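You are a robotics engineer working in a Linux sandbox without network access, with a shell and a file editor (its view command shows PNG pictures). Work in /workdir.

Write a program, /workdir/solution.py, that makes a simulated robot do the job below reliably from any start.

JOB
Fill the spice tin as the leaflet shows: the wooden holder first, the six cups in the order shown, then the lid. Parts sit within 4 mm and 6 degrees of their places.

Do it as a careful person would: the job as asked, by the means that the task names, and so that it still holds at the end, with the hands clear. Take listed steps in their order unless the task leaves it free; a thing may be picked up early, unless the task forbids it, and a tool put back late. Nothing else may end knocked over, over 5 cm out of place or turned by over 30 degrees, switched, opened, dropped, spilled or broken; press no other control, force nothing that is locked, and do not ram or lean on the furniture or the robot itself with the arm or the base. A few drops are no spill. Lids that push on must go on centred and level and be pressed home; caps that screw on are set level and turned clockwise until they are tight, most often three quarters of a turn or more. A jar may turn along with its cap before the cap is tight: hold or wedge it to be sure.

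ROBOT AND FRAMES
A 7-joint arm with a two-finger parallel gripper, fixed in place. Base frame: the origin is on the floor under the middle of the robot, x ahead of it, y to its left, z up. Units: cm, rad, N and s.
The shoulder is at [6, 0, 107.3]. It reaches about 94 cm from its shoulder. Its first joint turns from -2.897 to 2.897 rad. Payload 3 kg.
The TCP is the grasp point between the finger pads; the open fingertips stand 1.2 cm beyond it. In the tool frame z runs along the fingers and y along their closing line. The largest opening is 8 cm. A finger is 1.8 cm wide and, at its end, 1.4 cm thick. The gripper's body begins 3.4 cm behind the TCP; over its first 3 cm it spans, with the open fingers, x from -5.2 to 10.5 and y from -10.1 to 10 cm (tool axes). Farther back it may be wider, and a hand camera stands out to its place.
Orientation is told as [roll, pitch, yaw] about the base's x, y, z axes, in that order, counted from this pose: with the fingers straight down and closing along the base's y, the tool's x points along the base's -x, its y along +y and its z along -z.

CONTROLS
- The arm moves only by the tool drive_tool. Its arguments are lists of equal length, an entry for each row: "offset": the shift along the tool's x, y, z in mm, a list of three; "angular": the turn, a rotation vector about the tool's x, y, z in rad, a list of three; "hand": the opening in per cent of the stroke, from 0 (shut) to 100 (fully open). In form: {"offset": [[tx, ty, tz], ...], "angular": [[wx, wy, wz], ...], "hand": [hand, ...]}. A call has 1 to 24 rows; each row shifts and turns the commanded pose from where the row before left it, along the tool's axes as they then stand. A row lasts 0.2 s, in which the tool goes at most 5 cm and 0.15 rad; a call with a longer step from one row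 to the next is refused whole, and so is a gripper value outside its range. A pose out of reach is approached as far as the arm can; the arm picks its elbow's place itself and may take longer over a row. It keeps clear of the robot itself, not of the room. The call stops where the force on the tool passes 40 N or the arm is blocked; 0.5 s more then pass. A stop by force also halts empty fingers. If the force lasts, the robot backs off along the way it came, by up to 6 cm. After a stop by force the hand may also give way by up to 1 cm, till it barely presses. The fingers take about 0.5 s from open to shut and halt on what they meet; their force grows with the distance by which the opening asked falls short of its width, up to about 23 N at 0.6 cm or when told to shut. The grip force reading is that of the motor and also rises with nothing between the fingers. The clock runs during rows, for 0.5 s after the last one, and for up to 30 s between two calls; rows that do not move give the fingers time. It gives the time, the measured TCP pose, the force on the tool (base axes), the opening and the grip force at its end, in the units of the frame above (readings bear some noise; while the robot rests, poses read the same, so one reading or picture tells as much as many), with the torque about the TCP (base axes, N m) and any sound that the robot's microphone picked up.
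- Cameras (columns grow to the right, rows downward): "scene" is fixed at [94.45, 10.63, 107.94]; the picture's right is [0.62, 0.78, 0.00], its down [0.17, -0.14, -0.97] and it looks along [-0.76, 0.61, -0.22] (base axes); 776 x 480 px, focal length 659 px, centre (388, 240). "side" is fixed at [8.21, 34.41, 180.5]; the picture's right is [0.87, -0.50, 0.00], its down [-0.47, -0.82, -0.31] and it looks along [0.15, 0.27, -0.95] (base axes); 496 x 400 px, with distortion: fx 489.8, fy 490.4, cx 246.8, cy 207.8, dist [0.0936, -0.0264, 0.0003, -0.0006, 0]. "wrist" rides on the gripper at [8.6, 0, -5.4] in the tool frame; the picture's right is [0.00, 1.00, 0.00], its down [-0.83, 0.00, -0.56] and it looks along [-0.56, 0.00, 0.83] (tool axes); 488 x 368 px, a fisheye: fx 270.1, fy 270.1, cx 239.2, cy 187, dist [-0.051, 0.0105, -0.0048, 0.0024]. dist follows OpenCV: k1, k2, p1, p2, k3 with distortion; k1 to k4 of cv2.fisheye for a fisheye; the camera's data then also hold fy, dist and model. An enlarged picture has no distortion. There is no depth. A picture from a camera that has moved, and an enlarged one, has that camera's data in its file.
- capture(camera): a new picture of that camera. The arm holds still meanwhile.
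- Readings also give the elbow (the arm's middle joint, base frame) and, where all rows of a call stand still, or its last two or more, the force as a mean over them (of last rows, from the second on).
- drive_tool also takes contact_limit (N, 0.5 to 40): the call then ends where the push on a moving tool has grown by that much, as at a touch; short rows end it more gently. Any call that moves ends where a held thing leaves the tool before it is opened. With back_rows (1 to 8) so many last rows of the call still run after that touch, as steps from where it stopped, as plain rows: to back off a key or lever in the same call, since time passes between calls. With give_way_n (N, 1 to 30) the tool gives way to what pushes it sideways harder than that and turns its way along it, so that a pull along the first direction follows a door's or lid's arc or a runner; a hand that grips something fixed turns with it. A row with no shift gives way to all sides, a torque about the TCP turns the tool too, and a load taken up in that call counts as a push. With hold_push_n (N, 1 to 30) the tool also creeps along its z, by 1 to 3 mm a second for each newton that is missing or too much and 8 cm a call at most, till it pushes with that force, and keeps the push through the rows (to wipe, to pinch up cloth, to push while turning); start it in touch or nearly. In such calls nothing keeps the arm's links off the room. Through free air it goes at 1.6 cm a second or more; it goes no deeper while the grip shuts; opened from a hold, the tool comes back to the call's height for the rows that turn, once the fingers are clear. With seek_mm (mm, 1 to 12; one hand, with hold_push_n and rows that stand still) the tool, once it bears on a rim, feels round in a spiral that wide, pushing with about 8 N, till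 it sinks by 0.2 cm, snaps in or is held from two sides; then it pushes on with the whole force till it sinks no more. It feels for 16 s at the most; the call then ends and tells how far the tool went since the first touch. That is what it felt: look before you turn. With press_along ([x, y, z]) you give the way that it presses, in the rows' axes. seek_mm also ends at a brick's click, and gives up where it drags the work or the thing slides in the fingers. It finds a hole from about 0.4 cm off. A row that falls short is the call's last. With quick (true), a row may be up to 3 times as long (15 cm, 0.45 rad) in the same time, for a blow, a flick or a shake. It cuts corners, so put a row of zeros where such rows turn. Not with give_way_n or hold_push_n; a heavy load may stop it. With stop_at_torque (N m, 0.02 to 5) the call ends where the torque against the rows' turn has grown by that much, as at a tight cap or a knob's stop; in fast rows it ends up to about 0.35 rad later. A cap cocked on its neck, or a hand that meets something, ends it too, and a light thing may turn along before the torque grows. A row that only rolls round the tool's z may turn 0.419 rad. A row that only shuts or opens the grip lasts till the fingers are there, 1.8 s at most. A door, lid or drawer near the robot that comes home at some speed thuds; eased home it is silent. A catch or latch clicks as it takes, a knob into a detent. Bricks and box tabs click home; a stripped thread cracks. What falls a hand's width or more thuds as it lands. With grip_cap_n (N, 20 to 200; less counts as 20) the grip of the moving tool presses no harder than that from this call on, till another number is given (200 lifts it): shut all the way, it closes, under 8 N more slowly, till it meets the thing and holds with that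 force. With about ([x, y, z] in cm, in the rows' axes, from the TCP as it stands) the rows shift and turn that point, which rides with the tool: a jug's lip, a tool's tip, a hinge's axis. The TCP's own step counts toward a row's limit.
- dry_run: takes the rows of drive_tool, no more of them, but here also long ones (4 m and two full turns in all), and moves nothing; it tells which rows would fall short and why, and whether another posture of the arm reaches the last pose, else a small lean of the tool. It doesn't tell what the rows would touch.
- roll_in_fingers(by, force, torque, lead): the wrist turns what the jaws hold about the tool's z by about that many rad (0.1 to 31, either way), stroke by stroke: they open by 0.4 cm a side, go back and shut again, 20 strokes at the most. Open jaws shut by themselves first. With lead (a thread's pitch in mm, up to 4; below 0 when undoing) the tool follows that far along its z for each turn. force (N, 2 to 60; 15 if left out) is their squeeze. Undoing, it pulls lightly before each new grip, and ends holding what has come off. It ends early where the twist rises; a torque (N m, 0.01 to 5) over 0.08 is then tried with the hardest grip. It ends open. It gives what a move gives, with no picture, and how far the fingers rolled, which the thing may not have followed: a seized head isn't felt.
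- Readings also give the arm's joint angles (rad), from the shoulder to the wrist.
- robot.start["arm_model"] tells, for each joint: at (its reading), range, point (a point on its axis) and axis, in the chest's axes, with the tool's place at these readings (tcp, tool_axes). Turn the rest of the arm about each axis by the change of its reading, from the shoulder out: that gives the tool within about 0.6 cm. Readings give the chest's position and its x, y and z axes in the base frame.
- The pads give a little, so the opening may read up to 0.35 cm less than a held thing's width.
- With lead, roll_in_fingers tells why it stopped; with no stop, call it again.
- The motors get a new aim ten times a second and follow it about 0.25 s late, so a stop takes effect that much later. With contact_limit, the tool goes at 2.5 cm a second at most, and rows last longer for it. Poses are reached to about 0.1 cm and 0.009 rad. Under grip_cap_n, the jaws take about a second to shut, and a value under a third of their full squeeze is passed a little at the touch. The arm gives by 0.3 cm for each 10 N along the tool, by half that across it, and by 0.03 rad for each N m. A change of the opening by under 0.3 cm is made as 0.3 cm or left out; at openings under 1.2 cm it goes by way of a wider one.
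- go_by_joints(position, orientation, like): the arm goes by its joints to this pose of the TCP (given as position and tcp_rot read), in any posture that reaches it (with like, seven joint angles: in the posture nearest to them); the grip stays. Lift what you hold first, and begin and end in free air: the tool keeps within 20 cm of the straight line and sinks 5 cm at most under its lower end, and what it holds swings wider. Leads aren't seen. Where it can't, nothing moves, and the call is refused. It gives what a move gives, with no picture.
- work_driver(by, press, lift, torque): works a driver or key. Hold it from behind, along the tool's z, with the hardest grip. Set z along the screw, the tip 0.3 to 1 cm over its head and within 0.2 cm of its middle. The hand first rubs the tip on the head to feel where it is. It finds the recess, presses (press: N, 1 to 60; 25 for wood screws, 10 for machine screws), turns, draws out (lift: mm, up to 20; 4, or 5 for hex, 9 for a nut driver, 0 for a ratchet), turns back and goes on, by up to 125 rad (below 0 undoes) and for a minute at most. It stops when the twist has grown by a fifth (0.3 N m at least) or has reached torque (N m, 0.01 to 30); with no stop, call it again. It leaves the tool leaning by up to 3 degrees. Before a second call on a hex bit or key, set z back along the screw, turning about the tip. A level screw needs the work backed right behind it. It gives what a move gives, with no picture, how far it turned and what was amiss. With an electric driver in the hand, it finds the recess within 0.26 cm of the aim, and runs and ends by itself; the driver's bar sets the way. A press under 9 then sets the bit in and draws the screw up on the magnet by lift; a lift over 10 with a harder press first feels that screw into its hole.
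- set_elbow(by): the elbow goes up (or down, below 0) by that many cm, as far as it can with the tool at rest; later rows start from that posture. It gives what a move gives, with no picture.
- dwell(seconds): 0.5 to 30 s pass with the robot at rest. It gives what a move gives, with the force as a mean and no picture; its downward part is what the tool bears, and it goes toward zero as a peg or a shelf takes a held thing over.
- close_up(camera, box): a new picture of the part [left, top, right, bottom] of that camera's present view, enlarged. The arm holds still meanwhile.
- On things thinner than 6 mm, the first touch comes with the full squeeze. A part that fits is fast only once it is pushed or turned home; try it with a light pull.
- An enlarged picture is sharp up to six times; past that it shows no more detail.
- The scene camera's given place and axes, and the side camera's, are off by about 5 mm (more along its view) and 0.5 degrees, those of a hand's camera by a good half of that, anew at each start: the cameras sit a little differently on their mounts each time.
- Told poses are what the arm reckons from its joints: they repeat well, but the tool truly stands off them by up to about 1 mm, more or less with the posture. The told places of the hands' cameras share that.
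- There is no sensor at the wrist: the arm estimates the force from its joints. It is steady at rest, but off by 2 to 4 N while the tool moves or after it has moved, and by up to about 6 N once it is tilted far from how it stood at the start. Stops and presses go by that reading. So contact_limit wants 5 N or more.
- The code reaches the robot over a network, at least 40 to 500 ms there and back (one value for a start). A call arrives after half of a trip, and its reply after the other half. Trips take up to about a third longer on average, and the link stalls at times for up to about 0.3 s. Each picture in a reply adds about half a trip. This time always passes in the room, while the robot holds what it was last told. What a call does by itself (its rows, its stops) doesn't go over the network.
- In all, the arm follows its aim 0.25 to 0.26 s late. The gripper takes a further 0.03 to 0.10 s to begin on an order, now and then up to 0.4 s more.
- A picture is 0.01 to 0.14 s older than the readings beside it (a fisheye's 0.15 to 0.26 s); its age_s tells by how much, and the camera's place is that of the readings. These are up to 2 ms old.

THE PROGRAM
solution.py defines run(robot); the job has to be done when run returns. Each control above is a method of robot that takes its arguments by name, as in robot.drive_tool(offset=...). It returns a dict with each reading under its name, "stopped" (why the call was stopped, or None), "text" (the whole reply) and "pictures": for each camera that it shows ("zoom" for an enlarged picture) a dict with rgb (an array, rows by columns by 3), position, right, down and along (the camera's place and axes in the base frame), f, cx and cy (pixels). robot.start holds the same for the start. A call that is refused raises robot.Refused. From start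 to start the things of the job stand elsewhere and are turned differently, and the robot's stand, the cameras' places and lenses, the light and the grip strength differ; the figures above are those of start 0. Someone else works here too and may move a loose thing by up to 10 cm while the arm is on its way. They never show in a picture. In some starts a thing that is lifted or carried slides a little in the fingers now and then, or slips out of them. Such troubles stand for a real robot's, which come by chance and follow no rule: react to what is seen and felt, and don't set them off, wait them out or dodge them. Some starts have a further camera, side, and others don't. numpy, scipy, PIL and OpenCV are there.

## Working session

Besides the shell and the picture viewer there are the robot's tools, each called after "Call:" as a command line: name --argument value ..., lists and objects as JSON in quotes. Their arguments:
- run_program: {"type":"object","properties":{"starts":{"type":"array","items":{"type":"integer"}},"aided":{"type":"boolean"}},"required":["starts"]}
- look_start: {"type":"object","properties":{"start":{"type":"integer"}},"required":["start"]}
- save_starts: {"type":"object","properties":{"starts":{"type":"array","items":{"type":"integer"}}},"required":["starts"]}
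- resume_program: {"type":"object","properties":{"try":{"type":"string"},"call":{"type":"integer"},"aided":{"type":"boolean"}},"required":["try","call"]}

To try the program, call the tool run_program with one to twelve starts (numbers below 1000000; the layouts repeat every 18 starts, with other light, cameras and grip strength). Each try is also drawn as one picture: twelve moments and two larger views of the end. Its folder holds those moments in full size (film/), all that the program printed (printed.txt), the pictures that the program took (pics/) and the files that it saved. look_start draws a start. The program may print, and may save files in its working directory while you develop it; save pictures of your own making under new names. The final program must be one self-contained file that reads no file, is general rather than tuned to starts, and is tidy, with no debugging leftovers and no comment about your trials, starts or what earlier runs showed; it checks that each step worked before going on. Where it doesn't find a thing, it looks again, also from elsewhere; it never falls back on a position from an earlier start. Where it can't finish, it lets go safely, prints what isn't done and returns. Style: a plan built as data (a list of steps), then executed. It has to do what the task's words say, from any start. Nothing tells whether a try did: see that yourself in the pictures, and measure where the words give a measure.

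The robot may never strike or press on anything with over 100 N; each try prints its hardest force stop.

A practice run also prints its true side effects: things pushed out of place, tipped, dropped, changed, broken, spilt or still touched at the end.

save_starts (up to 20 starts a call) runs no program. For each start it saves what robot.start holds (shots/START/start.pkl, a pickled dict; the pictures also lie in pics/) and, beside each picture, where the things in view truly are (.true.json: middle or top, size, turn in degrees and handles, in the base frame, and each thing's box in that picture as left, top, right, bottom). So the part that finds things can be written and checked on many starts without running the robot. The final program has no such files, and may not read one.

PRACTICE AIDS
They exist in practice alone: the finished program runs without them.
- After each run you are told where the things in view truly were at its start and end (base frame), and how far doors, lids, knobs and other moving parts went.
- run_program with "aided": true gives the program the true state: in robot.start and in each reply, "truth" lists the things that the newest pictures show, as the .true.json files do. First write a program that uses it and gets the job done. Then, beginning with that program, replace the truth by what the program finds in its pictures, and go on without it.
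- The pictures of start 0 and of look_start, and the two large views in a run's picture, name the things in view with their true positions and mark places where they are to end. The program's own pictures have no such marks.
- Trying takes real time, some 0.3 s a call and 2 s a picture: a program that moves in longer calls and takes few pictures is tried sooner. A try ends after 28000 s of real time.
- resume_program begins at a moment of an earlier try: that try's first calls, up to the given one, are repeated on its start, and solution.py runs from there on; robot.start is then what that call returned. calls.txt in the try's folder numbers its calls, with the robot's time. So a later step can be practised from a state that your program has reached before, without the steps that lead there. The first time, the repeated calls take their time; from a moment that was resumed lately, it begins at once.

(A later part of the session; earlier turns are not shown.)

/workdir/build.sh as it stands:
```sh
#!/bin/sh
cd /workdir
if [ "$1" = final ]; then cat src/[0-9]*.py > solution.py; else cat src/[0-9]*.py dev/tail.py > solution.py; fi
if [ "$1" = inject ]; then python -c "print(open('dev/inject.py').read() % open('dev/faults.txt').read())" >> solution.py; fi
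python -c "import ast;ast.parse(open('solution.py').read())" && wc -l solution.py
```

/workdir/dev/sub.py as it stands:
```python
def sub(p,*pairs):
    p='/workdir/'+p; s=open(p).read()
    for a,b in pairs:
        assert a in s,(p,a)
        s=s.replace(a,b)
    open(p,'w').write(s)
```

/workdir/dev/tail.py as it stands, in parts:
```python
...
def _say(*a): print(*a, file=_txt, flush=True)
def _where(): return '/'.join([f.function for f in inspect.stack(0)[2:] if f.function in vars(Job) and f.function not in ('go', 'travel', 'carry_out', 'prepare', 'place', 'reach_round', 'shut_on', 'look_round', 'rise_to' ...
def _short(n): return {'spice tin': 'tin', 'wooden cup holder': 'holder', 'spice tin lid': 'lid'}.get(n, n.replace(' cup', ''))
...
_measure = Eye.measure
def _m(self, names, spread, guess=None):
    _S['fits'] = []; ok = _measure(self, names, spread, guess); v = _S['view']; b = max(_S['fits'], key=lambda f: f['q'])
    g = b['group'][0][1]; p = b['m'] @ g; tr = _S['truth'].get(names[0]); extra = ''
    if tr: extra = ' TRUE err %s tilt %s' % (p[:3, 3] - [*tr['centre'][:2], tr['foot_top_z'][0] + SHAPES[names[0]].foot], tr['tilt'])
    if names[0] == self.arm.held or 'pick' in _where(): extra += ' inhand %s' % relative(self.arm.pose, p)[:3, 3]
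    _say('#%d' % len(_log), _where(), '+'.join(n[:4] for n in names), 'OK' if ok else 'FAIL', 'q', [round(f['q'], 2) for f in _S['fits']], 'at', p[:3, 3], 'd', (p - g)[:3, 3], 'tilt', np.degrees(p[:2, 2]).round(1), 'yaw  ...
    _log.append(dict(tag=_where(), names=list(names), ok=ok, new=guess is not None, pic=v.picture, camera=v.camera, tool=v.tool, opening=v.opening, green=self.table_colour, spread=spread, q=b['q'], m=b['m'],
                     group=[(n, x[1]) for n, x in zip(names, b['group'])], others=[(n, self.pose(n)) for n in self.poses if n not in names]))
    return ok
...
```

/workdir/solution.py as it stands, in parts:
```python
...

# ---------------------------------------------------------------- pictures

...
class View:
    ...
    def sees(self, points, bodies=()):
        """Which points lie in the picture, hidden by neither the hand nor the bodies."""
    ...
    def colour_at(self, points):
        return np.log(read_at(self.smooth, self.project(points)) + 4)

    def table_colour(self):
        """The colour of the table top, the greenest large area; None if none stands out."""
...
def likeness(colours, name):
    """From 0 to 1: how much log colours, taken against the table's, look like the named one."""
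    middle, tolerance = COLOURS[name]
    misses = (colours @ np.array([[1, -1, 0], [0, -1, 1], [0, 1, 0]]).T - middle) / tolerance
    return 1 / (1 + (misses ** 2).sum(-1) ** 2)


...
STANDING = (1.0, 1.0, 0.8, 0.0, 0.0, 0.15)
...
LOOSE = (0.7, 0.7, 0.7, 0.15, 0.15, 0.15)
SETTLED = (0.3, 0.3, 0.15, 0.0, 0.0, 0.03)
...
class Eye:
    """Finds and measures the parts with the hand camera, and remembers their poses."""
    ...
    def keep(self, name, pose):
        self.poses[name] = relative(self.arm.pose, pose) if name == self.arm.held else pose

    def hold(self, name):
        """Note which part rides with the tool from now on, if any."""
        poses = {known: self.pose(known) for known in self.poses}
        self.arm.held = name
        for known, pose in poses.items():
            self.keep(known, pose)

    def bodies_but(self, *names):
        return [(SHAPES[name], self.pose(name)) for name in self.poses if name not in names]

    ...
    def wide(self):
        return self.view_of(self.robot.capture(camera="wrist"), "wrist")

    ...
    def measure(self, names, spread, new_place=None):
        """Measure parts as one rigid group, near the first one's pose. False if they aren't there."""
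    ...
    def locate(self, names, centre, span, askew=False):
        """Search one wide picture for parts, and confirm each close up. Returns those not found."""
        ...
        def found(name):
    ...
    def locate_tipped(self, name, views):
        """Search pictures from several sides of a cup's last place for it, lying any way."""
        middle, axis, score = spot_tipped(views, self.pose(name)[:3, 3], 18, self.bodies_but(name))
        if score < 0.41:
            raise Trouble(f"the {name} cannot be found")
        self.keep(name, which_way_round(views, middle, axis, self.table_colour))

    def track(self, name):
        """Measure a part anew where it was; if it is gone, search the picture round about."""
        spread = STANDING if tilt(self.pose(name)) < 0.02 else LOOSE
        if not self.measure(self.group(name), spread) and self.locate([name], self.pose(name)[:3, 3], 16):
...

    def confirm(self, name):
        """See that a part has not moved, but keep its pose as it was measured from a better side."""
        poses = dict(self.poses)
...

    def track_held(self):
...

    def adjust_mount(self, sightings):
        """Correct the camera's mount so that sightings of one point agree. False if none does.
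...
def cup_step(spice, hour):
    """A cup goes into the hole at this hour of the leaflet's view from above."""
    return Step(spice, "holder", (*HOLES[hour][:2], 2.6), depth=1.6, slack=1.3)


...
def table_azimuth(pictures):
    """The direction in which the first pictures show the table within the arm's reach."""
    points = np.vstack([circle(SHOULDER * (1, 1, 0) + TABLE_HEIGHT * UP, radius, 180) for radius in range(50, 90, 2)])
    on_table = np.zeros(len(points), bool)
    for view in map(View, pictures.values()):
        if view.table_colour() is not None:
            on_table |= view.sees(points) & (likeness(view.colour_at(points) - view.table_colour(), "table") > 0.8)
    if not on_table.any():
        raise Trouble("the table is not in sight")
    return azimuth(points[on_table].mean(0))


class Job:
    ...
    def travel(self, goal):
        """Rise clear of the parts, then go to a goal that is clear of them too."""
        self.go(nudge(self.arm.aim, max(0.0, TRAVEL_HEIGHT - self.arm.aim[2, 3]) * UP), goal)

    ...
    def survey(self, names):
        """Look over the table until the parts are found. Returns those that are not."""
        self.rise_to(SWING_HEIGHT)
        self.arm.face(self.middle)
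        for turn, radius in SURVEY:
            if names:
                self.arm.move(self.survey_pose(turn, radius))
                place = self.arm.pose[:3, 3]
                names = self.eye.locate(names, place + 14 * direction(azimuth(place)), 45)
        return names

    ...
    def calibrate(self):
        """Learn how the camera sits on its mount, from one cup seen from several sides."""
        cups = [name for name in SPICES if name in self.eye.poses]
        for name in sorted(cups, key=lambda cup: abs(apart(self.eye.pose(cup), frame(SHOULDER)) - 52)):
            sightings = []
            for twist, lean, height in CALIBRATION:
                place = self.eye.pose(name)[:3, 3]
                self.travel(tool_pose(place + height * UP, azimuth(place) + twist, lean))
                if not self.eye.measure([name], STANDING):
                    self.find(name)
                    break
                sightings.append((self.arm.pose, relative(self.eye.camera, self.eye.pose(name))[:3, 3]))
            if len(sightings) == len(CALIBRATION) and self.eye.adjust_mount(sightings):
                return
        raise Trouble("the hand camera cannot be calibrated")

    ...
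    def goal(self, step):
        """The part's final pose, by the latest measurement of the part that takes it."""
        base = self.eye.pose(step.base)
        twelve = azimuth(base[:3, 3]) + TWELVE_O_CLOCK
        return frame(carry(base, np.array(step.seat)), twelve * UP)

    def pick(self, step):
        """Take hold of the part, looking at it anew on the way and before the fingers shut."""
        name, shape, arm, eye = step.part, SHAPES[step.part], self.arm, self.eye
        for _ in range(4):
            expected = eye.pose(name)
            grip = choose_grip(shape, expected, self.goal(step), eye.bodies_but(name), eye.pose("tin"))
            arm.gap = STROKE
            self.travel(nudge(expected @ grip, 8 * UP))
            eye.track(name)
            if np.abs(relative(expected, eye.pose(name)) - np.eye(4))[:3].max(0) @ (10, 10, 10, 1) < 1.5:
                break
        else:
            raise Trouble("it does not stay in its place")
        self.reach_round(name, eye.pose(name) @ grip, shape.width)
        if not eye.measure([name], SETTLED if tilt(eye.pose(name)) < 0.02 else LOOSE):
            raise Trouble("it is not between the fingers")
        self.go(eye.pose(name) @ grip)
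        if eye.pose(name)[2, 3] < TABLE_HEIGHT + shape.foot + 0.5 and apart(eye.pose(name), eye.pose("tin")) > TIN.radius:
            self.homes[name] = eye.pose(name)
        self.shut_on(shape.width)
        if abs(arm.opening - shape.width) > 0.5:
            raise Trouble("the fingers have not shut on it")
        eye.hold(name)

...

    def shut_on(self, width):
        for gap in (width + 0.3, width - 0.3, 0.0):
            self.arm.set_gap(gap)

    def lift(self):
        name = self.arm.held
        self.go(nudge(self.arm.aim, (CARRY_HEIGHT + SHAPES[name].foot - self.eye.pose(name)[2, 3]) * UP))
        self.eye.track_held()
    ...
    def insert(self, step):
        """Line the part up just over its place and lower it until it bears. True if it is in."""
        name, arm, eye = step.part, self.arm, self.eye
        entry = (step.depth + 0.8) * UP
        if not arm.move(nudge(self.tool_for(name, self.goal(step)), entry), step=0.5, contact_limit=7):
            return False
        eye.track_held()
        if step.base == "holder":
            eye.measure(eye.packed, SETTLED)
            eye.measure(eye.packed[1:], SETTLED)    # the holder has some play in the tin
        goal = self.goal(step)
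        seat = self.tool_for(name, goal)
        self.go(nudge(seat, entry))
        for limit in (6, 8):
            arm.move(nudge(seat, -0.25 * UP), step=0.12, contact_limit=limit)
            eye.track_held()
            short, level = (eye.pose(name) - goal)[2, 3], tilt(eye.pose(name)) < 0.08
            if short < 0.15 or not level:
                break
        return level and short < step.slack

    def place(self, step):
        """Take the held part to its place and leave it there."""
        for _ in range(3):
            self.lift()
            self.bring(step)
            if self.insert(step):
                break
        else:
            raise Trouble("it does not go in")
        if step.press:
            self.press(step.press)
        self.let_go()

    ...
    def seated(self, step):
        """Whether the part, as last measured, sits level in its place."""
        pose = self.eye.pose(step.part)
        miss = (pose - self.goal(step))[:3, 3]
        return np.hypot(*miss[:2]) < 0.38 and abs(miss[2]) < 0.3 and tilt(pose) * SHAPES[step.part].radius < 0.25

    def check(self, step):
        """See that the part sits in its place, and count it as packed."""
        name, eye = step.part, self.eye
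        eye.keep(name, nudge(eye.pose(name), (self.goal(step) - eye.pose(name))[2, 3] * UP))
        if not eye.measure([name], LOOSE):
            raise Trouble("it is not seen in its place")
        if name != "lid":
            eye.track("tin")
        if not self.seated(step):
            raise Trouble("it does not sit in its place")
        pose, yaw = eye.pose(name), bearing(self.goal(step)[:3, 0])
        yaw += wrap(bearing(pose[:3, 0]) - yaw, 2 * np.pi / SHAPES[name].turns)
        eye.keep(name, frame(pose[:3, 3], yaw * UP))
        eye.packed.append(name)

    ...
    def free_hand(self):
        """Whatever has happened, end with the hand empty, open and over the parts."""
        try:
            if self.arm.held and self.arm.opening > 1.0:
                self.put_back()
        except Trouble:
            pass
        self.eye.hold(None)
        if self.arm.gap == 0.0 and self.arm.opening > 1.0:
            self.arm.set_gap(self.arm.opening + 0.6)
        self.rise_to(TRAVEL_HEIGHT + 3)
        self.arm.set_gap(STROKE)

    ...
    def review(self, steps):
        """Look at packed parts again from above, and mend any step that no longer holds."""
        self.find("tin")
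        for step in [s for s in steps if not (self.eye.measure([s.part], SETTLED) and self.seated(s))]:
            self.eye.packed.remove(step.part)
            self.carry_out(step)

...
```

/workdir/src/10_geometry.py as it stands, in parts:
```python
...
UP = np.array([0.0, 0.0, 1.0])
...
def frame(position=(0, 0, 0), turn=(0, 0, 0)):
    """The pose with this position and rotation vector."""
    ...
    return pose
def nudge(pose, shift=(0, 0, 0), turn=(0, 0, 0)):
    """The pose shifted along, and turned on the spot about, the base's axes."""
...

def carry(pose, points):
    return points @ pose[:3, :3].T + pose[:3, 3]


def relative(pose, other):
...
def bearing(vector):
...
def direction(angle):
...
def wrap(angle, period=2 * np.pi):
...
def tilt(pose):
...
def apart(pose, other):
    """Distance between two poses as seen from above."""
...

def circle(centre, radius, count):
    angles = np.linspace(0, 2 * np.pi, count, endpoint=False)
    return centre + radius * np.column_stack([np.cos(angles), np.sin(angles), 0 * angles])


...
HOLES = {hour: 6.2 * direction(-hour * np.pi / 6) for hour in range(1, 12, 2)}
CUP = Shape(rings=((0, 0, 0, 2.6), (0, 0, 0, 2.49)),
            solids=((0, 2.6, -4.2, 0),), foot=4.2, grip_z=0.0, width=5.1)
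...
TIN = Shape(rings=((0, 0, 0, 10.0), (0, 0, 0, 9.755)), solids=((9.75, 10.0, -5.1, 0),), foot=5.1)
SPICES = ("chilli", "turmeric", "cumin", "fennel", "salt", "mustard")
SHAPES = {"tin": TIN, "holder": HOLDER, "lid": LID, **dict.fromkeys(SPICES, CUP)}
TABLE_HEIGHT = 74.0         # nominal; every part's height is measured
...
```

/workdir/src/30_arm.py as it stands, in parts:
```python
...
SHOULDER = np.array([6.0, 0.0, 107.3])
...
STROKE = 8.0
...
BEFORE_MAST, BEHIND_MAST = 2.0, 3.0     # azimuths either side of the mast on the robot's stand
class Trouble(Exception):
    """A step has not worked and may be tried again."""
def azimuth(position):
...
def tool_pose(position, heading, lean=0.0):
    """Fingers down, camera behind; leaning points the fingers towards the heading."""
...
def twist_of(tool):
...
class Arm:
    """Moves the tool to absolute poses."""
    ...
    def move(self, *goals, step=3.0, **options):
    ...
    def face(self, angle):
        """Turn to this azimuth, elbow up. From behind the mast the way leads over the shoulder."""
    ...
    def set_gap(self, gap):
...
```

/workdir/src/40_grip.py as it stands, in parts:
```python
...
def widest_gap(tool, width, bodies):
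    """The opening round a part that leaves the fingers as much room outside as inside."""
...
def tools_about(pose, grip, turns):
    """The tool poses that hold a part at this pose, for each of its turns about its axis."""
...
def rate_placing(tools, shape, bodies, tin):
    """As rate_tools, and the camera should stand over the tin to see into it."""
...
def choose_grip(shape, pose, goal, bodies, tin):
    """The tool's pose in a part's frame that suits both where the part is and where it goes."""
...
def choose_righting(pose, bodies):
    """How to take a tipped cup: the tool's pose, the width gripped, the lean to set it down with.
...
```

Call:
run_program --starts '[67,70,71,72,74,75,76,77]' --aided true

```text
start 67: the program ran to its end; ended at 705 s after 347 calls; force stops 0; side effects: none; picture: runs/031_start67/film.png
truly, at the start (base frame, cm): spice tin middle [54.2, 28.4, 76.6], turned -131.0 degrees; wooden cup holder middle [37.8, 44.6, 76.1], turned 48.0 degrees; turmeric cup middle [53.3, -0.8, 76.1], turned -59.0 degrees; chilli cup middle [21.5, 40.3, 76.1], turned -140.0 degrees; fennel cup middle [63.6, 0.0, 76.1], turned 142.0 degrees; cumin cup middle [35.2, 13.3, 76.1], turned -66.0 degrees; mustard cup middle [45.4, 10.2, 76.1], turned 143.0 degrees; salt cup middle [27.0, 30.2, 76.1], turned 29.0 degrees; spice tin lid middle [75.1, 13.4, 75.6], turned 113.0 degrees; leaflet middle [73.8, 50.1, 87.3], turned -46.0 degrees
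truly, at the end (base frame, cm): spice tin middle [54.2, 28.4, 76.6], turned -131.0 degrees; wooden cup holder middle [54.3, 28.4, 76.5], turned 10.0 degrees; turmeric cup middle [58.2, 23.7, 76.5], turned -119.0 degrees; chilli cup middle [60.4, 29.4, 76.5], turned 165.0 degrees; fennel cup middle [64.6, 20.7, 77.1], turned -151.0 degrees; cumin cup middle [50.3, 33.1, 76.5], turned 75.0 degrees; mustard cup middle [45.4, 10.2, 76.1], turned 143.0 degrees; salt cup middle [27.0, 30.2, 76.1], turned 29.0 degrees; spice tin lid middle [75.2, 13.4, 75.6], turned 113.0 degrees
cumin: injected drop
fennel: injected drop
fennel: it is not between the fingers
fennel: the fennel is not where it was
fennel: the fennel is not where it was
fennel: the fennel is not where it was
fennel: the fennel is not where it was
fennel: the fennel is not where it was
fennel: the fennel is not where it was
Stopped: the fennel is not in its place after 8 attempts. Not done: fennel, salt, mustard, lid

start 70: the program ran to its end; ended at 848 s after 517 calls; force stops 0; side effects: none; picture: runs/031_start70/film.png
truly, at the start (base frame, cm): spice tin middle [8.9, 73.3, 76.6], turned -179.0 degrees; wooden cup holder middle [-16.8, 73.6, 76.1], turned 138.0 degrees; turmeric cup middle [20.4, 55.7, 76.1], turned 50.0 degrees; chilli cup middle [-14.1, 53.3, 76.1], turned 59.0 degrees; fennel cup middle [30.0, 52.0, 76.1], turned -132.0 degrees; cumin cup middle [-5.7, 53.3, 76.1], turned 76.0 degrees; mustard cup middle [2.6, 55.1, 76.1], turned 161.0 degrees; salt cup middle [-23.9, 52.6, 76.1], turned -108.0 degrees; spice tin lid middle [33.4, 71.5, 75.6], turned -179.0 degrees
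truly, at the end (base frame, cm): spice tin middle [8.9, 73.3, 76.6], turned -179.0 degrees; wooden cup holder middle [8.9, 73.4, 76.5], turned 127.0 degrees; turmeric cup middle [15.0, 74.2, 76.5], turned 103.0 degrees; chilli cup middle [11.3, 79.1, 76.5], turned 65.0 degrees; fennel cup middle [5.2, 78.2, 76.5], turned -79.0 degrees; cumin cup middle [2.7, 72.7, 76.5], turned 128.0 degrees; mustard cup middle [6.5, 67.6, 76.5], turned -47.0 degrees; salt cup middle [12.7, 68.5, 76.5], turned -101.0 degrees; spice tin lid middle [8.9, 73.5, 80.2], turned -153.0 degrees
holder: it is not between the fingers
chilli: injected drop
turmeric: injected drop
turmeric: it had tipped over
turmeric: it had tipped over
fennel: injected drop
salt: it slipped out of the fingers
The tin is filled and its lid is on.

start 71: the program ran to its end; ended at 2134 s after 1171 calls; force stops 0; side effects: none; picture: runs/031_start71/film.png
truly, at the start (base frame, cm): spice tin middle [15.4, 69.8, 76.6], turned 176.0 degrees; wooden cup holder middle [-8.6, 68.3, 76.1], turned -173.0 degrees; turmeric cup middle [26.3, 53.6, 76.1], turned 23.0 degrees; chilli cup middle [-16.4, 48.5, 76.1], turned 135.0 degrees; fennel cup middle [45.8, 53.5, 76.1], turned 22.0 degrees; cumin cup middle [9.8, 52.6, 76.1], turned -179.0 degrees; mustard cup middle [18.4, 52.3, 76.1], turned 179.0 degrees; salt cup middle [-7.1, 51.7, 76.1], turned 101.0 degrees; spice tin lid middle [40.2, 73.8, 75.6], turned -179.0 degrees
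truly, at the end (base frame, cm): spice tin middle [15.4, 69.8, 76.6], turned 176.0 degrees; wooden cup holder middle [15.4, 70.0, 76.5], turned -178.0 degrees; turmeric cup middle [21.6, 70.2, 76.5], turned -55.0 degrees; chilli cup middle [18.4, 75.4, 76.5], turned 87.0 degrees; fennel cup middle [12.2, 75.2, 76.5], turned 83.0 degrees; cumin cup middle [9.3, 69.7, 76.5], turned -52.0 degrees; mustard cup middle [18.4, 52.3, 76.1], turned 179.0 degrees; salt cup middle [0.5, 52.3, 76.1], turned 166.0 degrees; spice tin lid middle [40.2, 73.8, 75.6], turned -179.0 degrees
cumin: it slipped out of the fingers
cumin: it slipped out of the fingers
cumin: it slipped out of the fingers
cumin: injected drop
fennel: it slipped out of the fingers
salt: injected drop
salt: it is out of reach
salt: the salt cannot be found
salt: the salt cannot be found
salt: the salt is not where it was
salt: it is out of reach
salt: the salt cannot be found
salt: the salt cannot be found
Stopped: the salt is not in its place after 8 attempts. Not done: salt, mustard, lid

start 72: the program ran to its end; ended at 1233 s after 600 calls; force stops 0; side effects: none; picture: runs/031_start72/film.png
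truly, at the start (base frame, cm): spice tin middle [20.7, 72.6, 76.6], turned 180.0 degrees; wooden cup holder middle [-6.2, 70.4, 76.1], turned -167.0 degrees; turmeric cup middle [26.2, 54.2, 76.1], turned -119.0 degrees; chilli cup middle [-4.5, 50.6, 76.1], turned -162.0 degrees; fennel cup middle [49.0, 56.6, 76.1], turned -144.0 degrees; cumin cup middle [-12.6, 52.3, 76.1], turned -83.0 degrees; mustard cup middle [38.7, 59.1, 76.1], turned -15.0 degrees; salt cup middle [12.6, 57.4, 76.1], turned 114.0 degrees; spice tin lid middle [44.4, 77.1, 75.6], turned 82.0 degrees
truly, at the end (base frame, cm): spice tin middle [20.7, 72.6, 76.6], turned 180.0 degrees; wooden cup holder middle [20.6, 72.6, 76.5], turned 178.0 degrees; turmeric cup middle [26.9, 72.4, 76.5], turned 159.0 degrees; chilli cup middle [23.9, 77.9, 76.5], turned 151.0 degrees; fennel cup middle [17.6, 78.1, 76.5], turned 7.0 degrees; cumin cup middle [14.4, 72.8, 76.5], turned -20.0 degrees; mustard cup middle [17.3, 67.3, 76.5], turned -18.0 degrees; salt cup middle [23.6, 67.2, 76.5], turned 139.0 degrees; spice tin lid middle [20.8, 72.7, 80.2], turned 100.0 degrees
fennel: injected drop
salt: injected drop
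mustard: injected drop
mustard: it had tipped over
mustard: it had tipped over
The tin is filled and its lid is on.

start 74: the program ran to its end; ended at 1279 s after 634 calls; force stops 1, the hardest at 40 N; side effects: none; picture: runs/031_start74/film.png
truly, at the start (base frame, cm): spice tin middle [25.0, 74.7, 76.6], turned -177.0 degrees; wooden cup holder middle [-1.0, 67.9, 76.1], turned -169.0 degrees; turmeric cup middle [38.9, 55.4, 76.1], turned 172.0 degrees; chilli cup middle [-8.7, 51.7, 76.1], turned -57.0 degrees; fennel cup middle [47.9, 56.1, 76.1], turned 96.0 degrees; cumin cup middle [18.1, 55.8, 76.1], turned 124.0 degrees; mustard cup middle [29.4, 54.8, 76.1], turned 8.0 degrees; salt cup middle [9.4, 51.2, 76.1], turned 163.0 degrees; spice tin lid middle [50.8, 72.2, 75.6], turned -180.0 degrees
truly, at the end (base frame, cm): spice tin middle [25.0, 74.7, 76.6], turned -177.0 degrees; wooden cup holder middle [25.0, 74.8, 76.5], turned 176.0 degrees; turmeric cup middle [31.2, 74.4, 76.5], turned 53.0 degrees; chilli cup middle [28.5, 80.0, 76.5], turned -101.0 degrees; fennel cup middle [22.2, 80.2, 76.5], turned 156.0 degrees; cumin cup middle [18.8, 75.3, 76.5], turned 157.0 degrees; mustard cup middle [21.6, 69.6, 76.5], turned 178.0 degrees; salt cup middle [27.8, 69.2, 76.5], turned -179.0 degrees; spice tin lid middle [24.9, 74.7, 80.2], turned -159.0 degrees
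turmeric: injected drop
turmeric: it had tipped over
cumin: injected drop
cumin: the cumin is not where it was
cumin: it had tipped over
salt: injected drop
The tin is filled and its lid is on.

start 75: the program ran to its end; ended at 823 s after 474 calls; force stops 0; side effects: none; picture: runs/031_start75/film.png
truly, at the start (base frame, cm): spice tin middle [11.3, 74.0, 76.6], turned 165.0 degrees; wooden cup holder middle [-14.8, 73.1, 76.1], turned 94.0 degrees; turmeric cup middle [43.9, 56.9, 76.1], turned 35.0 degrees; chilli cup middle [-18.2, 56.2, 76.1], turned -28.0 degrees; fennel cup middle [25.5, 55.3, 76.1], turned -108.0 degrees; cumin cup middle [34.2, 51.3, 76.1], turned 161.0 degrees; mustard cup middle [17.1, 54.8, 76.1], turned 1.0 degrees; salt cup middle [-5.5, 56.1, 76.1], turned 89.0 degrees; spice tin lid middle [38.5, 74.9, 75.6], turned -176.0 degrees
truly, at the end (base frame, cm): spice tin middle [11.3, 74.0, 76.6], turned 165.0 degrees; wooden cup holder middle [11.3, 74.1, 76.5], turned 66.0 degrees; turmeric cup middle [17.4, 74.8, 76.5], turned 85.0 degrees; chilli cup middle [13.9, 79.8, 76.5], turned -67.0 degrees; fennel cup middle [7.6, 79.2, 76.5], turned -87.0 degrees; cumin cup middle [5.2, 73.6, 76.5], turned -72.0 degrees; mustard cup middle [8.8, 68.5, 76.5], turned 167.0 degrees; salt cup middle [14.9, 69.0, 76.5], turned 100.0 degrees; spice tin lid middle [11.3, 74.1, 80.2], turned -150.0 degrees
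turmeric: injected drop
turmeric: it had tipped over
turmeric: it had tipped over
cumin: injected drop
fennel: injected drop
The tin is filled and its lid is on.

start 76: the program ran to its end; ended at 1230 s after 738 calls; force stops 0; side effects: none; picture: runs/031_start76/film.png
truly, at the start (base frame, cm): spice tin middle [18.0, 71.3, 76.6], turned -176.0 degrees; wooden cup holder middle [-10.5, 68.2, 76.1], turned 46.0 degrees; turmeric cup middle [35.6, 50.9, 76.1], turned 76.0 degrees; chilli cup middle [-7.8, 48.1, 76.1], turned 35.0 degrees; fennel cup middle [49.0, 49.1, 76.1], turned 1.0 degrees; cumin cup middle [14.2, 47.3, 76.1], turned 115.0 degrees; mustard cup middle [22.2, 46.4, 76.1], turned -99.0 degrees; salt cup middle [8.2, 55.5, 76.1], turned 95.0 degrees; spice tin lid middle [44.9, 70.0, 75.6], turned 167.0 degrees
truly, at the end (base frame, cm): spice tin middle [18.0, 71.4, 76.6], turned -176.0 degrees; wooden cup holder middle [18.0, 71.5, 76.5], turned 0.0 degrees; turmeric cup middle [24.1, 71.5, 76.5], turned 5.0 degrees; chilli cup middle [21.1, 76.9, 76.5], turned 1.0 degrees; fennel cup middle [14.9, 76.8, 76.5], turned 71.0 degrees; cumin cup middle [11.9, 71.4, 76.5], turned -81.0 degrees; mustard cup middle [14.9, 66.1, 76.5], turned 4.0 degrees; salt cup middle [21.2, 66.1, 76.5], turned 60.0 degrees; spice tin lid middle [18.1, 71.5, 80.2], turned -167.0 degrees
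cumin: injected drop
salt: injected drop
salt: it had tipped over
mustard: injected drop
mustard: it had tipped over
mustard: it had tipped over
The tin is filled and its lid is on.

start 77: the program ran to its end; ended at 1255 s after 661 calls; force stops 0; side effects: none; picture: runs/031_start77/film.png
truly, at the start (base frame, cm): spice tin middle [21.2, 70.6, 76.6], turned 176.0 degrees; wooden cup holder middle [-3.5, 72.2, 76.1], turned -177.0 degrees; turmeric cup middle [37.7, 49.2, 76.1], turned -146.0 degrees; chilli cup middle [-6.3, 50.2, 76.1], turned 12.0 degrees; fennel cup middle [46.3, 52.5, 76.1], turned -94.0 degrees; cumin cup middle [26.6, 49.3, 76.1], turned -75.0 degrees; mustard cup middle [59.0, 55.3, 76.1], turned 64.0 degrees; salt cup middle [11.2, 49.7, 76.1], turned 105.0 degrees; spice tin lid middle [50.6, 71.2, 75.6], turned -92.0 degrees
truly, at the end (base frame, cm): spice tin middle [21.2, 70.7, 76.6], turned 176.0 degrees; wooden cup holder middle [21.2, 70.7, 76.5], turned 178.0 degrees; turmeric cup middle [27.3, 70.5, 76.5], turned 147.0 degrees; chilli cup middle [24.5, 76.1, 76.5], turned 82.0 degrees; fennel cup middle [18.4, 76.3, 76.5], turned -26.0 degrees; cumin cup middle [15.0, 71.0, 76.5], turned 33.0 degrees; mustard cup middle [17.8, 65.5, 76.5], turned 70.0 degrees; salt cup middle [24.0, 65.3, 76.5], turned 140.0 degrees; spice tin lid middle [21.3, 70.5, 80.2], turned -64.0 degrees
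chilli: injected drop
chilli: it had tipped over
chilli: it had tipped over
chilli: it had tipped over
salt: injected drop
mustard: injected drop
mustard: the mustard is not where it was
The tin is filled and its lid is on.
```

```bash
cd /workdir && f(){ echo == $1; awk "/DROP $2/,0" runs/031_start$1/dev.txt | grep -E "^#[0-9]+ \S* ${2:0:4} OK|^#[0-9]+ pick ${2:0:4} FAIL|TIPPED|TROUBLE|passed" | sed -E 's/ d \[[^]]*\]//; s/yaw \S+ //; s/inhand.*//' | cut -c1-170 | head -$3; }; f 67 fennel 18; f 71 salt 16; grep -n -B2 -A1 'passed its limit' runs/031_start74/dev.txt | cut -c1-260
```

```text
== 67
TROUBLE injected drop
#83 find fenn OK q [0.36, 0.25, 0.22, 0.88] at [65.85 19.98 78.4 ] tilt [-37.    2.7] f1283 TRUE err [ 1.25 -0.72  1.3 ] tilt 56
#84 pick fenn OK q [0.67, 0.44, 0.28, 0.67] at [65.74 20.02 78.37] tilt [-32.1  -1.9] f1167 TRUE err [ 1.14 -0.68  1.27] tilt 56 
#85 pick fenn OK q [0.66, 0.67, 0.67, 0.67] at [65.78 20.02 78.37] tilt [-30.4  -1.6] f1193 TRUE err [ 1.18 -0.68  1.27] tilt 56 
#86 pick fenn FAIL q [0.3, 0.21, 0.1, 0.44] at [65.47 19.98 78.35] tilt [-15.5 -21.2] f630 TRUE err [ 0.87 -0.72  1.25] tilt 56 
TROUBLE it is not between the fingers
#94 find fenn OK q [0.81, 0.26, 0.22, 0.93] at [65.92 19.88 78.34] tilt [-27.3 -23.7] f1565 TRUE err [ 1.32 -0.82  1.24] tilt 56
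#95 pick fenn FAIL q [0.08, 0.06, 0.01, 0.12] at [64.65 20.45 77.74] tilt [-13.7 -31.8] f917 TRUE err [ 0.05 -0.25  0.64] tilt 56 
TROUBLE the fennel is not where it was
#105 find fenn OK q [0.83, 0.28, 0.21, 0.96] at [65.89 19.86 78.37] tilt [-27.1 -24. ] f1565 TRUE err [ 1.29 -0.84  1.27] tilt 56
#106 pick fenn FAIL q [0.06, 0.06, 0.03, 0.13] at [64.52 20.51 77.7 ] tilt [-16.1 -21. ] f918 TRUE err [-0.08 -0.19  0.6 ] tilt 56 
TROUBLE the fennel is not where it was
#132 find fenn OK q [0.79, 0.27, 0.2, 0.95] at [65.91 19.87 78.33] tilt [-27.  -24.3] f1568 TRUE err [ 1.31 -0.83  1.23] tilt 56
#133 pick fenn FAIL q [0.08, 0.03, 0.01, 0.12] at [64.63 20.36 77.8 ] tilt [-21.4 -26.2] f921 TRUE err [ 0.03 -0.34  0.7 ] tilt 56 
TROUBLE the fennel is not where it was
#143 find fenn OK q [0.79, 0.26, 0.2, 0.95] at [65.9  19.89 78.38] tilt [-27.  -24.1] f1586 TRUE err [ 1.3  -0.81  1.28] tilt 56
#144 pick fenn FAIL q [0.05, 0.05, 0.02, 0.1] at [64.57 20.33 77.83] tilt [-21.6 -27.1] f929 TRUE err [-0.03 -0.37  0.73] tilt 56 
TROUBLE the fennel is not where it was
== 71
TROUBLE injected drop
#197 find/survey salt OK q [0.44, 0.31, 0.24, 0.82] at [94.51 53.03 79.07] tilt [ 0. -0.] f1820 TRUE err [94.01  0.73  0.87] tilt 180
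TROUBLE it is out of reach
TIPPED score 0.35 [101.48  56.23  76.6 ]
TROUBLE the salt cannot be found
TIPPED score 0.34 [101.5   56.17  76.6 ]
TROUBLE the salt cannot be found
#507 find/survey salt OK q [0.28, 0.3, 0.23, 0.8] at [64.35 46.1  79.16] tilt [ 0. -0.] f1820 TRUE err [63.85 -6.2   0.96] tilt 180
#508 pick salt FAIL q [0.28, 0.12, 0.1, 0.25] at [64.1  47.29 79.49] tilt [-0. -0.] f1063 TRUE err [63.6  -5.01  1.29] tilt 180 
#510 pick salt FAIL q [0.38, 0.29, 0.22, 0.33] at [67.82 56.14 77.28] tilt [0. 0.] f1360 TRUE err [67.32  3.84 -0.92] tilt 180 
#511 pick salt FAIL q [0.48, 0.3, 0.29, 0.52] at [60.48 51.34 76.95] tilt [-0. -0.] f1052 TRUE err [59.98 -0.96 -1.25] tilt 180 
#512 pick salt FAIL q [0.53, 0.31, 0.27, 0.52] at [65.58 48.52 77.45] tilt [0. 0.] f1193 TRUE err [65.08 -3.78 -0.75] tilt 180 
TROUBLE the salt is not where it was
#586 find/survey salt OK q [0.43, 0.29, 0.17, 0.82] at [94.48 52.95 79.17] tilt [-0. -0.] f1820 TRUE err [93.98  0.65  0.97] tilt 180
TROUBLE it is out of reach
TIPPED score 0.29 [81.8  64.38 76.1 ]
215-     mv pick t485 n2  to [18.11 55.86 78.19] tw 0.04 lean 0.00 err [ 0.03  0.   -0.01] 0.006 F [-1.  -1.4  0.1] op 7.48 j3 -0.01 j7 -0.05   
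216-     mv pick t487 n2  to [18.12 55.86 78.2 ] tw 0.04 lean 0.00 err [ 0.04  0.   -0.  ] 0.002 F [-1.  -1.5 -0.1] op 5.38 j3 -0.01 j7 -0.05   
217:     mv pick t488 n2  to [18.12 55.87 78.23] tw 0.04 lean -0.00 err [0.03 0.01 0.03] 0.004 F [-1.2 -1.2  0.4] op 5.01 j3 -0.01 j7 -0.04  stopped in row 1: the force on the tool passed its limit at  
218-     mv pick t489 n2  to [18.12 55.87 78.22] tw 0.04 lean 0.00 err [-0.   -0.   -0.01] 0.002 F [-1.2 -1.1  0.5] op 4.98 j3 -0.01 j7 -0.04   
```

```bash
cd /workdir && rm -rf old/src_v4 && cp -r src old/src_v4 && cat > src/60_job.py <<'E'


# ---------------------------------------------------------------- the plan

@dataclass(frozen=True)
class Step:
    part: str
    base: str               # the part that takes it
    seat: tuple             # where its origin ends, in the frame of the base
    depth: float            # how far it sinks in before it is home
    slack: float            # how far short of home it may be let go
    press: float = 0.0      # the force that presses it home
    covers: tuple = ()      # earlier steps that have to hold still before this one hides them


def cup_step(spice, hour):
    """A cup goes into the hole at this hour of the leaflet's view from above."""
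    return Step(spice, "holder", (*HOLES[hour][:2], 2.6), depth=1.6, slack=1.3)


CUP_STEPS = (
    cup_step("chilli", 1),
    cup_step("turmeric", 3),
    cup_step("cumin", 9),
    cup_step("fennel", 11),
    cup_step("salt", 5),
    cup_step("mustard", 7),
)
PLAN = [
    Step("holder", "tin", (0, 0, -3.1), depth=4.8, slack=0.4),
    *CUP_STEPS,
    Step("lid", "tin", (0, 0, 0.3), depth=0.6, slack=0.3, press=20.0, covers=CUP_STEPS),
]
# Where to look from when searching: azimuth against the table's, and distance from the shoulder.
SURVEY = [(0.0, 46), (-0.55, 46), (0.55, 46), (0.4, 60), (0.0, 60), (-0.4, 60), (-1.0, 46), (1.0, 46)]
# How to look at the place where a part was last seen: twist, and how far to stand back.
LOOKS = [(0.0, 0), (1.5, 7), (3.1, 4), (-1.5, 7), (0.0, 7)]
# How to look at one cup to learn the camera's mount: twist, lean, height over the cup.
CALIBRATION = [(0.0, 0.3, 9), (-1.5, -0.35, 8), (0.0, 0.0, 16), (1.5, -0.35, 8), (3.1, 0.0, 8)]
TWELVE_O_CLOCK = 0.17       # the far side of the tin, against the line from the shoulder
TRAVEL_HEIGHT = TABLE_HEIGHT + 11.5
LOOK_HEIGHT = TABLE_HEIGHT + 20
SWING_HEIGHT = TABLE_HEIGHT + 22                # for moves by the joints, which stray more
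CARRY_HEIGHT = TABLE_HEIGHT + TIN.foot + 1.8    # of a carried part's underside
TOUCH = 7.0                 # the growth of force that ends a guarded move
ATTEMPTS = 10


# ---------------------------------------------------------------- doing it

def table_azimuth(pictures):
    """The direction in which the first pictures show the table within the arm's reach."""
    centre = np.r_[SHOULDER[:2], TABLE_HEIGHT]
    points = np.vstack([circle(centre, radius, 180) for radius in range(50, 90, 2)])
    on_table = np.zeros(len(points), bool)
    for view in map(View, pictures.values()):
        colour = view.table_colour()
        if colour is not None:
            on_table |= view.sees(points) & (likeness(view.colour_at(points) - colour, "table") > 0.8)
    if not on_table.any():
        raise Trouble("the table is not in sight")
    return azimuth(points[on_table].mean(0))


class Job:
    """Carries out the steps of the plan, checks each, and mends what has gone wrong."""

    def __init__(self, robot):
        self.robot = robot
        self.arm = Arm(robot)
        self.eye = Eye(robot, self.arm)
        self.middle = azimuth(self.arm.pose[:3, 3])     # of the table
        self.homes = {}                                 # where each part stood on the table

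    # ------------------------------------------------------------ getting about

    def go(self, *goals, **options):
        if not self.arm.move(*goals, **options):
            raise Trouble("the hand has touched something" if self.arm.reading["stopped"]
                          else "the arm has fallen short")

    def rise_to(self, height):
        if self.arm.aim[2, 3] < height:
            self.arm.move(at_height(self.arm.aim, height), step=1.5)

    def travel(self, goal):
        """Rise clear of the parts, then go to a goal that is clear of them too."""
        self.go(at_height(self.arm.aim, max(self.arm.aim[2, 3], TRAVEL_HEIGHT)), goal)

    # ------------------------------------------------------------ searching

    def survey_pose(self, turn, radius):
        angle = min(self.middle + turn, BEFORE_MAST)
        return tool_pose(SHOULDER + radius * direction(angle), angle, -0.12)

    def survey(self, names):
        """Look over the table until the parts are found. Returns those that are not."""
        self.rise_to(SWING_HEIGHT)
        self.arm.face(self.middle)
        for turn, radius in SURVEY:
            if names:
                self.arm.move(self.survey_pose(turn, radius))
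                place = self.arm.pose[:3, 3]
                names = self.eye.locate(names, place + 14 * direction(azimuth(place)), 45)
        return names

    def look_at(self, place, twist, back):
        heading = azimuth(place) + twist
        self.rise_to(TRAVEL_HEIGHT)
        self.arm.move(at_height(tool_pose(place - back * direction(heading), heading, -0.1), LOOK_HEIGHT))

    def second_look(self, name):
        """Whether a cup that has just been found shows in the same pose from another side."""
        pose = self.eye.pose(name)
        self.look_at(pose[:3, 3], 0.0 if abs(twist_of(self.arm.aim)) > 0.7 else 1.5, 0)
        return self.eye.measure([name], STANDING if tilt(pose) < 0.02 else LOOSE, new_place=pose)

    def sightings(self, name, last):
        """Look for a part round its last pose, then all over; yields whether each look found it."""
        for look in LOOKS if last is not None else ():
            self.look_at(last[:3, 3], *look)
            yield not self.eye.locate([name], last[:3, 3], 20, askew=name != "tin")
        yield not self.survey([name])

    def find(self, name):
        """Find a part anew. A cup that has been handled and is not found may have tipped over."""
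        last = self.eye.poses.get(name)
        self.arm.set_gap(STROKE)
        for seen in self.sightings(name, last):
            if seen and (name not in SPICES or self.second_look(name)):
                return
        self.eye.poses.pop(name, None)
        if last is not None:
            self.eye.keep(name, last)
        if name in SPICES and name in self.homes:
            self.right(name)
            raise Trouble("it had tipped over")
        raise Trouble(f"the {name} cannot be found")

    def calibrate(self):
        """Learn how the camera sits on its mount, from one cup seen from several sides."""
        arm, eye = self.arm, self.eye
        cups = [name for name in SPICES if name in eye.poses]
        for name in sorted(cups, key=lambda cup: abs(apart(eye.pose(cup), frame(SHOULDER)) - 52)):
            readings = []
            for twist, lean, height in CALIBRATION:
                place = eye.pose(name)[:3, 3]
                self.travel(tool_pose(place + height * UP, azimuth(place) + twist, lean))
                if not eye.measure([name], STANDING):
                    self.find(name)
                    break
                readings.append((arm.pose, relative(eye.camera, eye.pose(name))[:3, 3]))
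            if len(readings) == len(CALIBRATION) and eye.adjust_mount(readings):
                return
        raise Trouble("the hand camera cannot be calibrated")

    def prepare(self):
        self.middle = table_azimuth(self.robot.start["pictures"])
        self.survey(list(SHAPES))
        self.calibrate()

    # ------------------------------------------------------------ taking and letting go

    def reach_round(self, name, grasp, width):
        self.arm.gap = widest_gap(grasp, width, self.eye.bodies_but(name))
        self.go(nudge(grasp, 4 * UP))
        self.go(grasp, step=0.3, contact_limit=TOUCH)

    def approach(self, step):
        """Bring the open hand over the part, following it if it has moved. Returns the grip."""
        name, eye = step.part, self.eye
        self.arm.gap = STROKE
        for _ in range(4):
            expected, tin = eye.pose(name), eye.pose("tin")
            grip = choose_grip(SHAPES[name], expected, self.goal(step), eye.bodies_but(name), tin)
            self.travel(nudge(expected @ grip, 8 * UP))
            eye.track(name)
            if sum(difference(expected, eye.pose(name)) * (1, 15)) < 1.8:
                return grip
        raise Trouble("it does not stay in its place")

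    def pick(self, step):
        """Take hold of the part, with a last look at it before the fingers shut."""
        name, shape, arm, eye = step.part, SHAPES[step.part], self.arm, self.eye
        grip = self.approach(step)
        self.reach_round(name, eye.pose(name) @ grip, shape.width)
        if not eye.measure([name], SETTLED if tilt(eye.pose(name)) < 0.02 else LOOSE):
            raise Trouble("it is not between the fingers")
        pose = eye.pose(name)
        if pose[2, 3] < TABLE_HEIGHT + shape.foot + 0.5 and apart(pose, eye.pose("tin")) > TIN.radius:
            self.homes[name] = pose
        self.go(pose @ grip)
        arm.shut_on(shape.width)
        if abs(arm.opening - shape.width) > 0.5:
            raise Trouble("the fingers have not shut on it")
        eye.hold(name)

    def right(self, name):
        """Take a tipped cup, turn it towards upright, and set it down where it last stood."""
        eye, views = self.eye, []
        for look in LOOKS:
            self.look_at(eye.pose(name)[:3, 3], *look)
            views.append(eye.wide())
        eye.locate_tipped(name, views)
        grasp, width, lean = choose_righting(eye.pose(name), eye.bodies_but(name))
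        self.travel(nudge(grasp, 9 * UP))
        self.reach_round(name, grasp, width)
        self.arm.shut_on(width)
        eye.hold(name)
        eye.keep(name, self.arm.pose @ np.linalg.inv(tool_pose(-1.0 * UP, 0.0, lean)))
        self.put_back()

    def let_go(self):
        name, arm = self.arm.held, self.arm
        self.eye.hold(None)
        arm.set_gap(widest_gap(arm.pose, SHAPES[name].width, self.eye.bodies_but(name)))
        self.go(nudge(arm.aim, 2 * UP), step=0.5)
        self.go(nudge(arm.aim, 8 * UP))
        arm.set_gap(STROKE)

    def put_back(self):
        """Stand the held part where it last stood on the table."""
        name, arm = self.arm.held, self.arm
        tool = self.tool_for(name, self.homes.get(name, self.eye.pose(name)))
        height = tool[2, 3] + CARRY_HEIGHT - TABLE_HEIGHT
        arm.move(at_height(arm.aim, height), at_height(tool, height))
        for _ in range(3):
            if arm.aim[2, 3] > tool[2, 3] + 1.5:
                arm.move(nudge(tool, -1.0 * UP), step=0.2, contact_limit=TOUCH)
        self.let_go()

    def free_hand(self):
        """Whatever has happened, end with the hand empty, open and over the parts."""
        arm = self.arm
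        with suppress(Trouble, self.robot.Refused):
            if arm.held and arm.opening > 1.0:
                self.put_back()
        self.eye.hold(None)
        if arm.gap == 0.0 and arm.opening > 1.0:
            arm.set_gap(arm.opening + 0.6)
        self.rise_to(TRAVEL_HEIGHT + 3)
        arm.set_gap(STROKE)

    # ------------------------------------------------------------ placing

    def goal(self, step):
        """The part's final pose, by the latest measurement of the part that takes it."""
        base = self.eye.pose(step.base)
        twelve = azimuth(base[:3, 3]) + TWELVE_O_CLOCK
        return frame(carry(base, np.array(step.seat)), twelve * UP)

    def tool_for(self, name, goal):
        """The best tool pose that brings the held part, as it sits in the fingers, to the goal."""
        shape, eye = SHAPES[name], self.eye
        tools = tools_about(goal, relative(eye.pose(name), self.arm.pose), shape.turns)
        costs = rate_placing(tools, shape, eye.bodies_but(name), eye.pose("tin"))
        costs += [0.05 * abs(twist_of(tool) - twist_of(self.arm.aim)) for tool in tools]
        return tools[costs.argmin()]

    def lift(self):
        name = self.arm.held
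        self.go(nudge(self.arm.aim, (CARRY_HEIGHT + SHAPES[name].foot - self.eye.pose(name)[2, 3]) * UP))
        self.eye.track_held()

    def bring(self, step):
        """Carry the part over its place, with a look at the tin from where it doesn't hide it."""
        shape, goal = SHAPES[step.part], self.goal(step)
        rise = (CARRY_HEIGHT + shape.foot - goal[2, 3]) * UP
        tool = nudge(self.tool_for(step.part, goal), rise)
        if shape is not CUP:
            side = tool[:3, 1] * np.sign(tool[:3, 1] @ (self.arm.aim - tool)[:3, 3])
            tool = nudge(tool, 8 * side - 2 * direction(azimuth(goal[:3, 3])))
        self.go(tool)
        self.eye.track_held()
        if shape is CUP:
            self.eye.track("tin")
        else:
            self.eye.confirm("tin")
        self.go(nudge(self.tool_for(step.part, self.goal(step)), rise))

    def insert(self, step):
        """Line the part up just over its place and lower it until it bears. True if it is in."""
        name, arm, eye = step.part, self.arm, self.eye
        entry = (step.depth + 0.8) * UP
        if not arm.move(nudge(self.tool_for(name, self.goal(step)), entry), step=0.5, contact_limit=TOUCH):
            return False
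        eye.track_held()
        if step.base == "holder":
            eye.measure(eye.packed, SETTLED)
            eye.measure(eye.packed[1:], SETTLED)    # the holder has some play in the tin
        goal = self.goal(step)
        seat = self.tool_for(name, goal)
        self.go(nudge(seat, entry))
        for limit in (TOUCH - 1, TOUCH + 1):
            arm.move(nudge(seat, -0.25 * UP), step=0.12, contact_limit=limit)
            eye.track_held()
            short, level = (eye.pose(name) - goal)[2, 3], tilt(eye.pose(name)) < 0.08
            if short < 0.15 or not level:
                break
        return level and short < step.slack

    def press(self, force):
        self.arm.move(nudge(self.arm.aim, -1.0 * UP), step=0.08, contact_limit=force)
        self.arm.move(self.arm.pose)

    def place(self, step):
        """Take the held part to its place and leave it there."""
        for _ in range(3):
            self.lift()
            self.bring(step)
            if self.insert(step):
                break
        else:
            raise Trouble("it does not go in")
        if step.press:
            self.press(step.press)
        self.let_go()

    # ------------------------------------------------------------ checking

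    def seated(self, step):
        """Whether the part, as last measured, sits level in its place."""
        pose = self.eye.pose(step.part)
        miss, wobble = (pose - self.goal(step))[:3, 3], tilt(pose) * SHAPES[step.part].radius
        return np.hypot(*miss[:2]) < 0.38 and abs(miss[2]) < 0.3 and wobble < 0.25

    def check(self, step):
        """See that the part sits in its place, and count it as packed."""
        name, eye = step.part, self.eye
        eye.keep(name, at_height(eye.pose(name), self.goal(step)[2, 3]))
        if not eye.measure([name], LOOSE):
            raise Trouble("it is not seen in its place")
        if not step.covers:
            eye.track("tin")
        if not self.seated(step):
            raise Trouble("it does not sit in its place")
        pose, yaw = eye.pose(name), bearing(self.goal(step)[:3, 0])
        yaw += wrap(bearing(pose[:3, 0]) - yaw, 2 * np.pi / SHAPES[name].turns)
        eye.keep(name, frame(pose[:3, 3], yaw * UP))
        eye.packed.append(name)

    def attempt(self, step, number):
        """One go at a step. Later ones first find the parts anew."""
        eye = self.eye
        if number % 4 == 3:
            self.survey([name for name in SHAPES if name not in (*eye.packed, step.part)])
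        if number or step.base == "tin":
            self.find("tin")
            eye.measure(["tin"], SETTLED)
        if number or step.part not in eye.poses:
            self.find(step.part)
        if step.press or not self.seated(step):
            self.pick(step)
            self.place(step)
        self.check(step)

    def insist(self, name, action):
        """Call the action, with the number of the attempt, until it meets with no trouble."""
        for number in range(ATTEMPTS):
            try:
                return action(number)
            except (Trouble, self.robot.Refused) as trouble:
                print(f"{name}: {trouble}")
                self.free_hand()
        raise Trouble(f"{name}: given up after {ATTEMPTS} attempts")

    def review(self, steps):
        """Look at packed parts again from above, and mend any step that no longer holds."""
        self.insist("tin", lambda _: self.find("tin"))
        for step in [s for s in steps if not (self.eye.measure([s.part], SETTLED) and self.seated(s))]:
            self.eye.packed.remove(step.part)
            self.carry_out(step)

    def carry_out(self, step):
        if step.covers:
            self.review(step.covers)
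        self.insist(step.part, lambda number: self.attempt(step, number))

    def withdraw(self):
        self.free_hand()
        self.rise_to(LOOK_HEIGHT)
        self.arm.move(self.survey_pose(0.0, 46))


def run(robot):
    job = Job(robot)
    try:
        job.insist("first look", lambda _: job.prepare())
        for step in PLAN:
            job.carry_out(step)
        print("The tin is filled and its lid is on.")
    except (Trouble, robot.Refused) as trouble:
        undone = [step.part for step in PLAN if step.part not in job.eye.packed]
        print(f"Stopped ({trouble}). Not done: {', '.join(undone)}.")
    with suppress(robot.Refused):
        job.withdraw()
E
python - <<'E'
import sys,re; sys.path.insert(0,'dev')
from sub import sub
sub('src/10_geometry.py',('''def carry(pose''','''def at_height(pose, height):
    return nudge(pose, (height - pose[2, 3]) * UP)


def carry(pose'''),('''def circle(centre''','''def difference(pose, other):
    """Distance and angle between two poses."""
    change = relative(pose, other)
    return np.array([np.linalg.norm(change[:3, 3]), Rotation.from_matrix(change[:3, :3]).magnitude()])


def circle(centre'''))
s=open('src/30_arm.py').read().rstrip('\n')+'''

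    def shut_on(self, width):
        """Shut the fingers, in small steps where they meet a part of this width."""
        for gap in (width + 0.3, width - 0.3, 0.0):
            self.set_gap(gap)
'''
open('src/30_arm.py','w').write(s)
sub('dev/tail.py',("'look_round', 'rise_to'","'look_at', 'rise_to', 'attempt', 'insist', 'approach', 'sightings'"),("def _m(self, names, spread, guess=None):\n","def _m(self, names, spread, new_place=None):\n    guess = new_place\n"))
E
head -c 200 src/40_grip.py | od -c | head -3; ./build.sh && cat dev/drop2.py >> solution.py
```

```text
0000000  \n  \n   #       -   -   -   -   -   -   -   -   -   -   -   -
0000020   -   -   -   -   -   -   -   -   -   -   -   -   -   -   -   -
*
1361 solution.py
```

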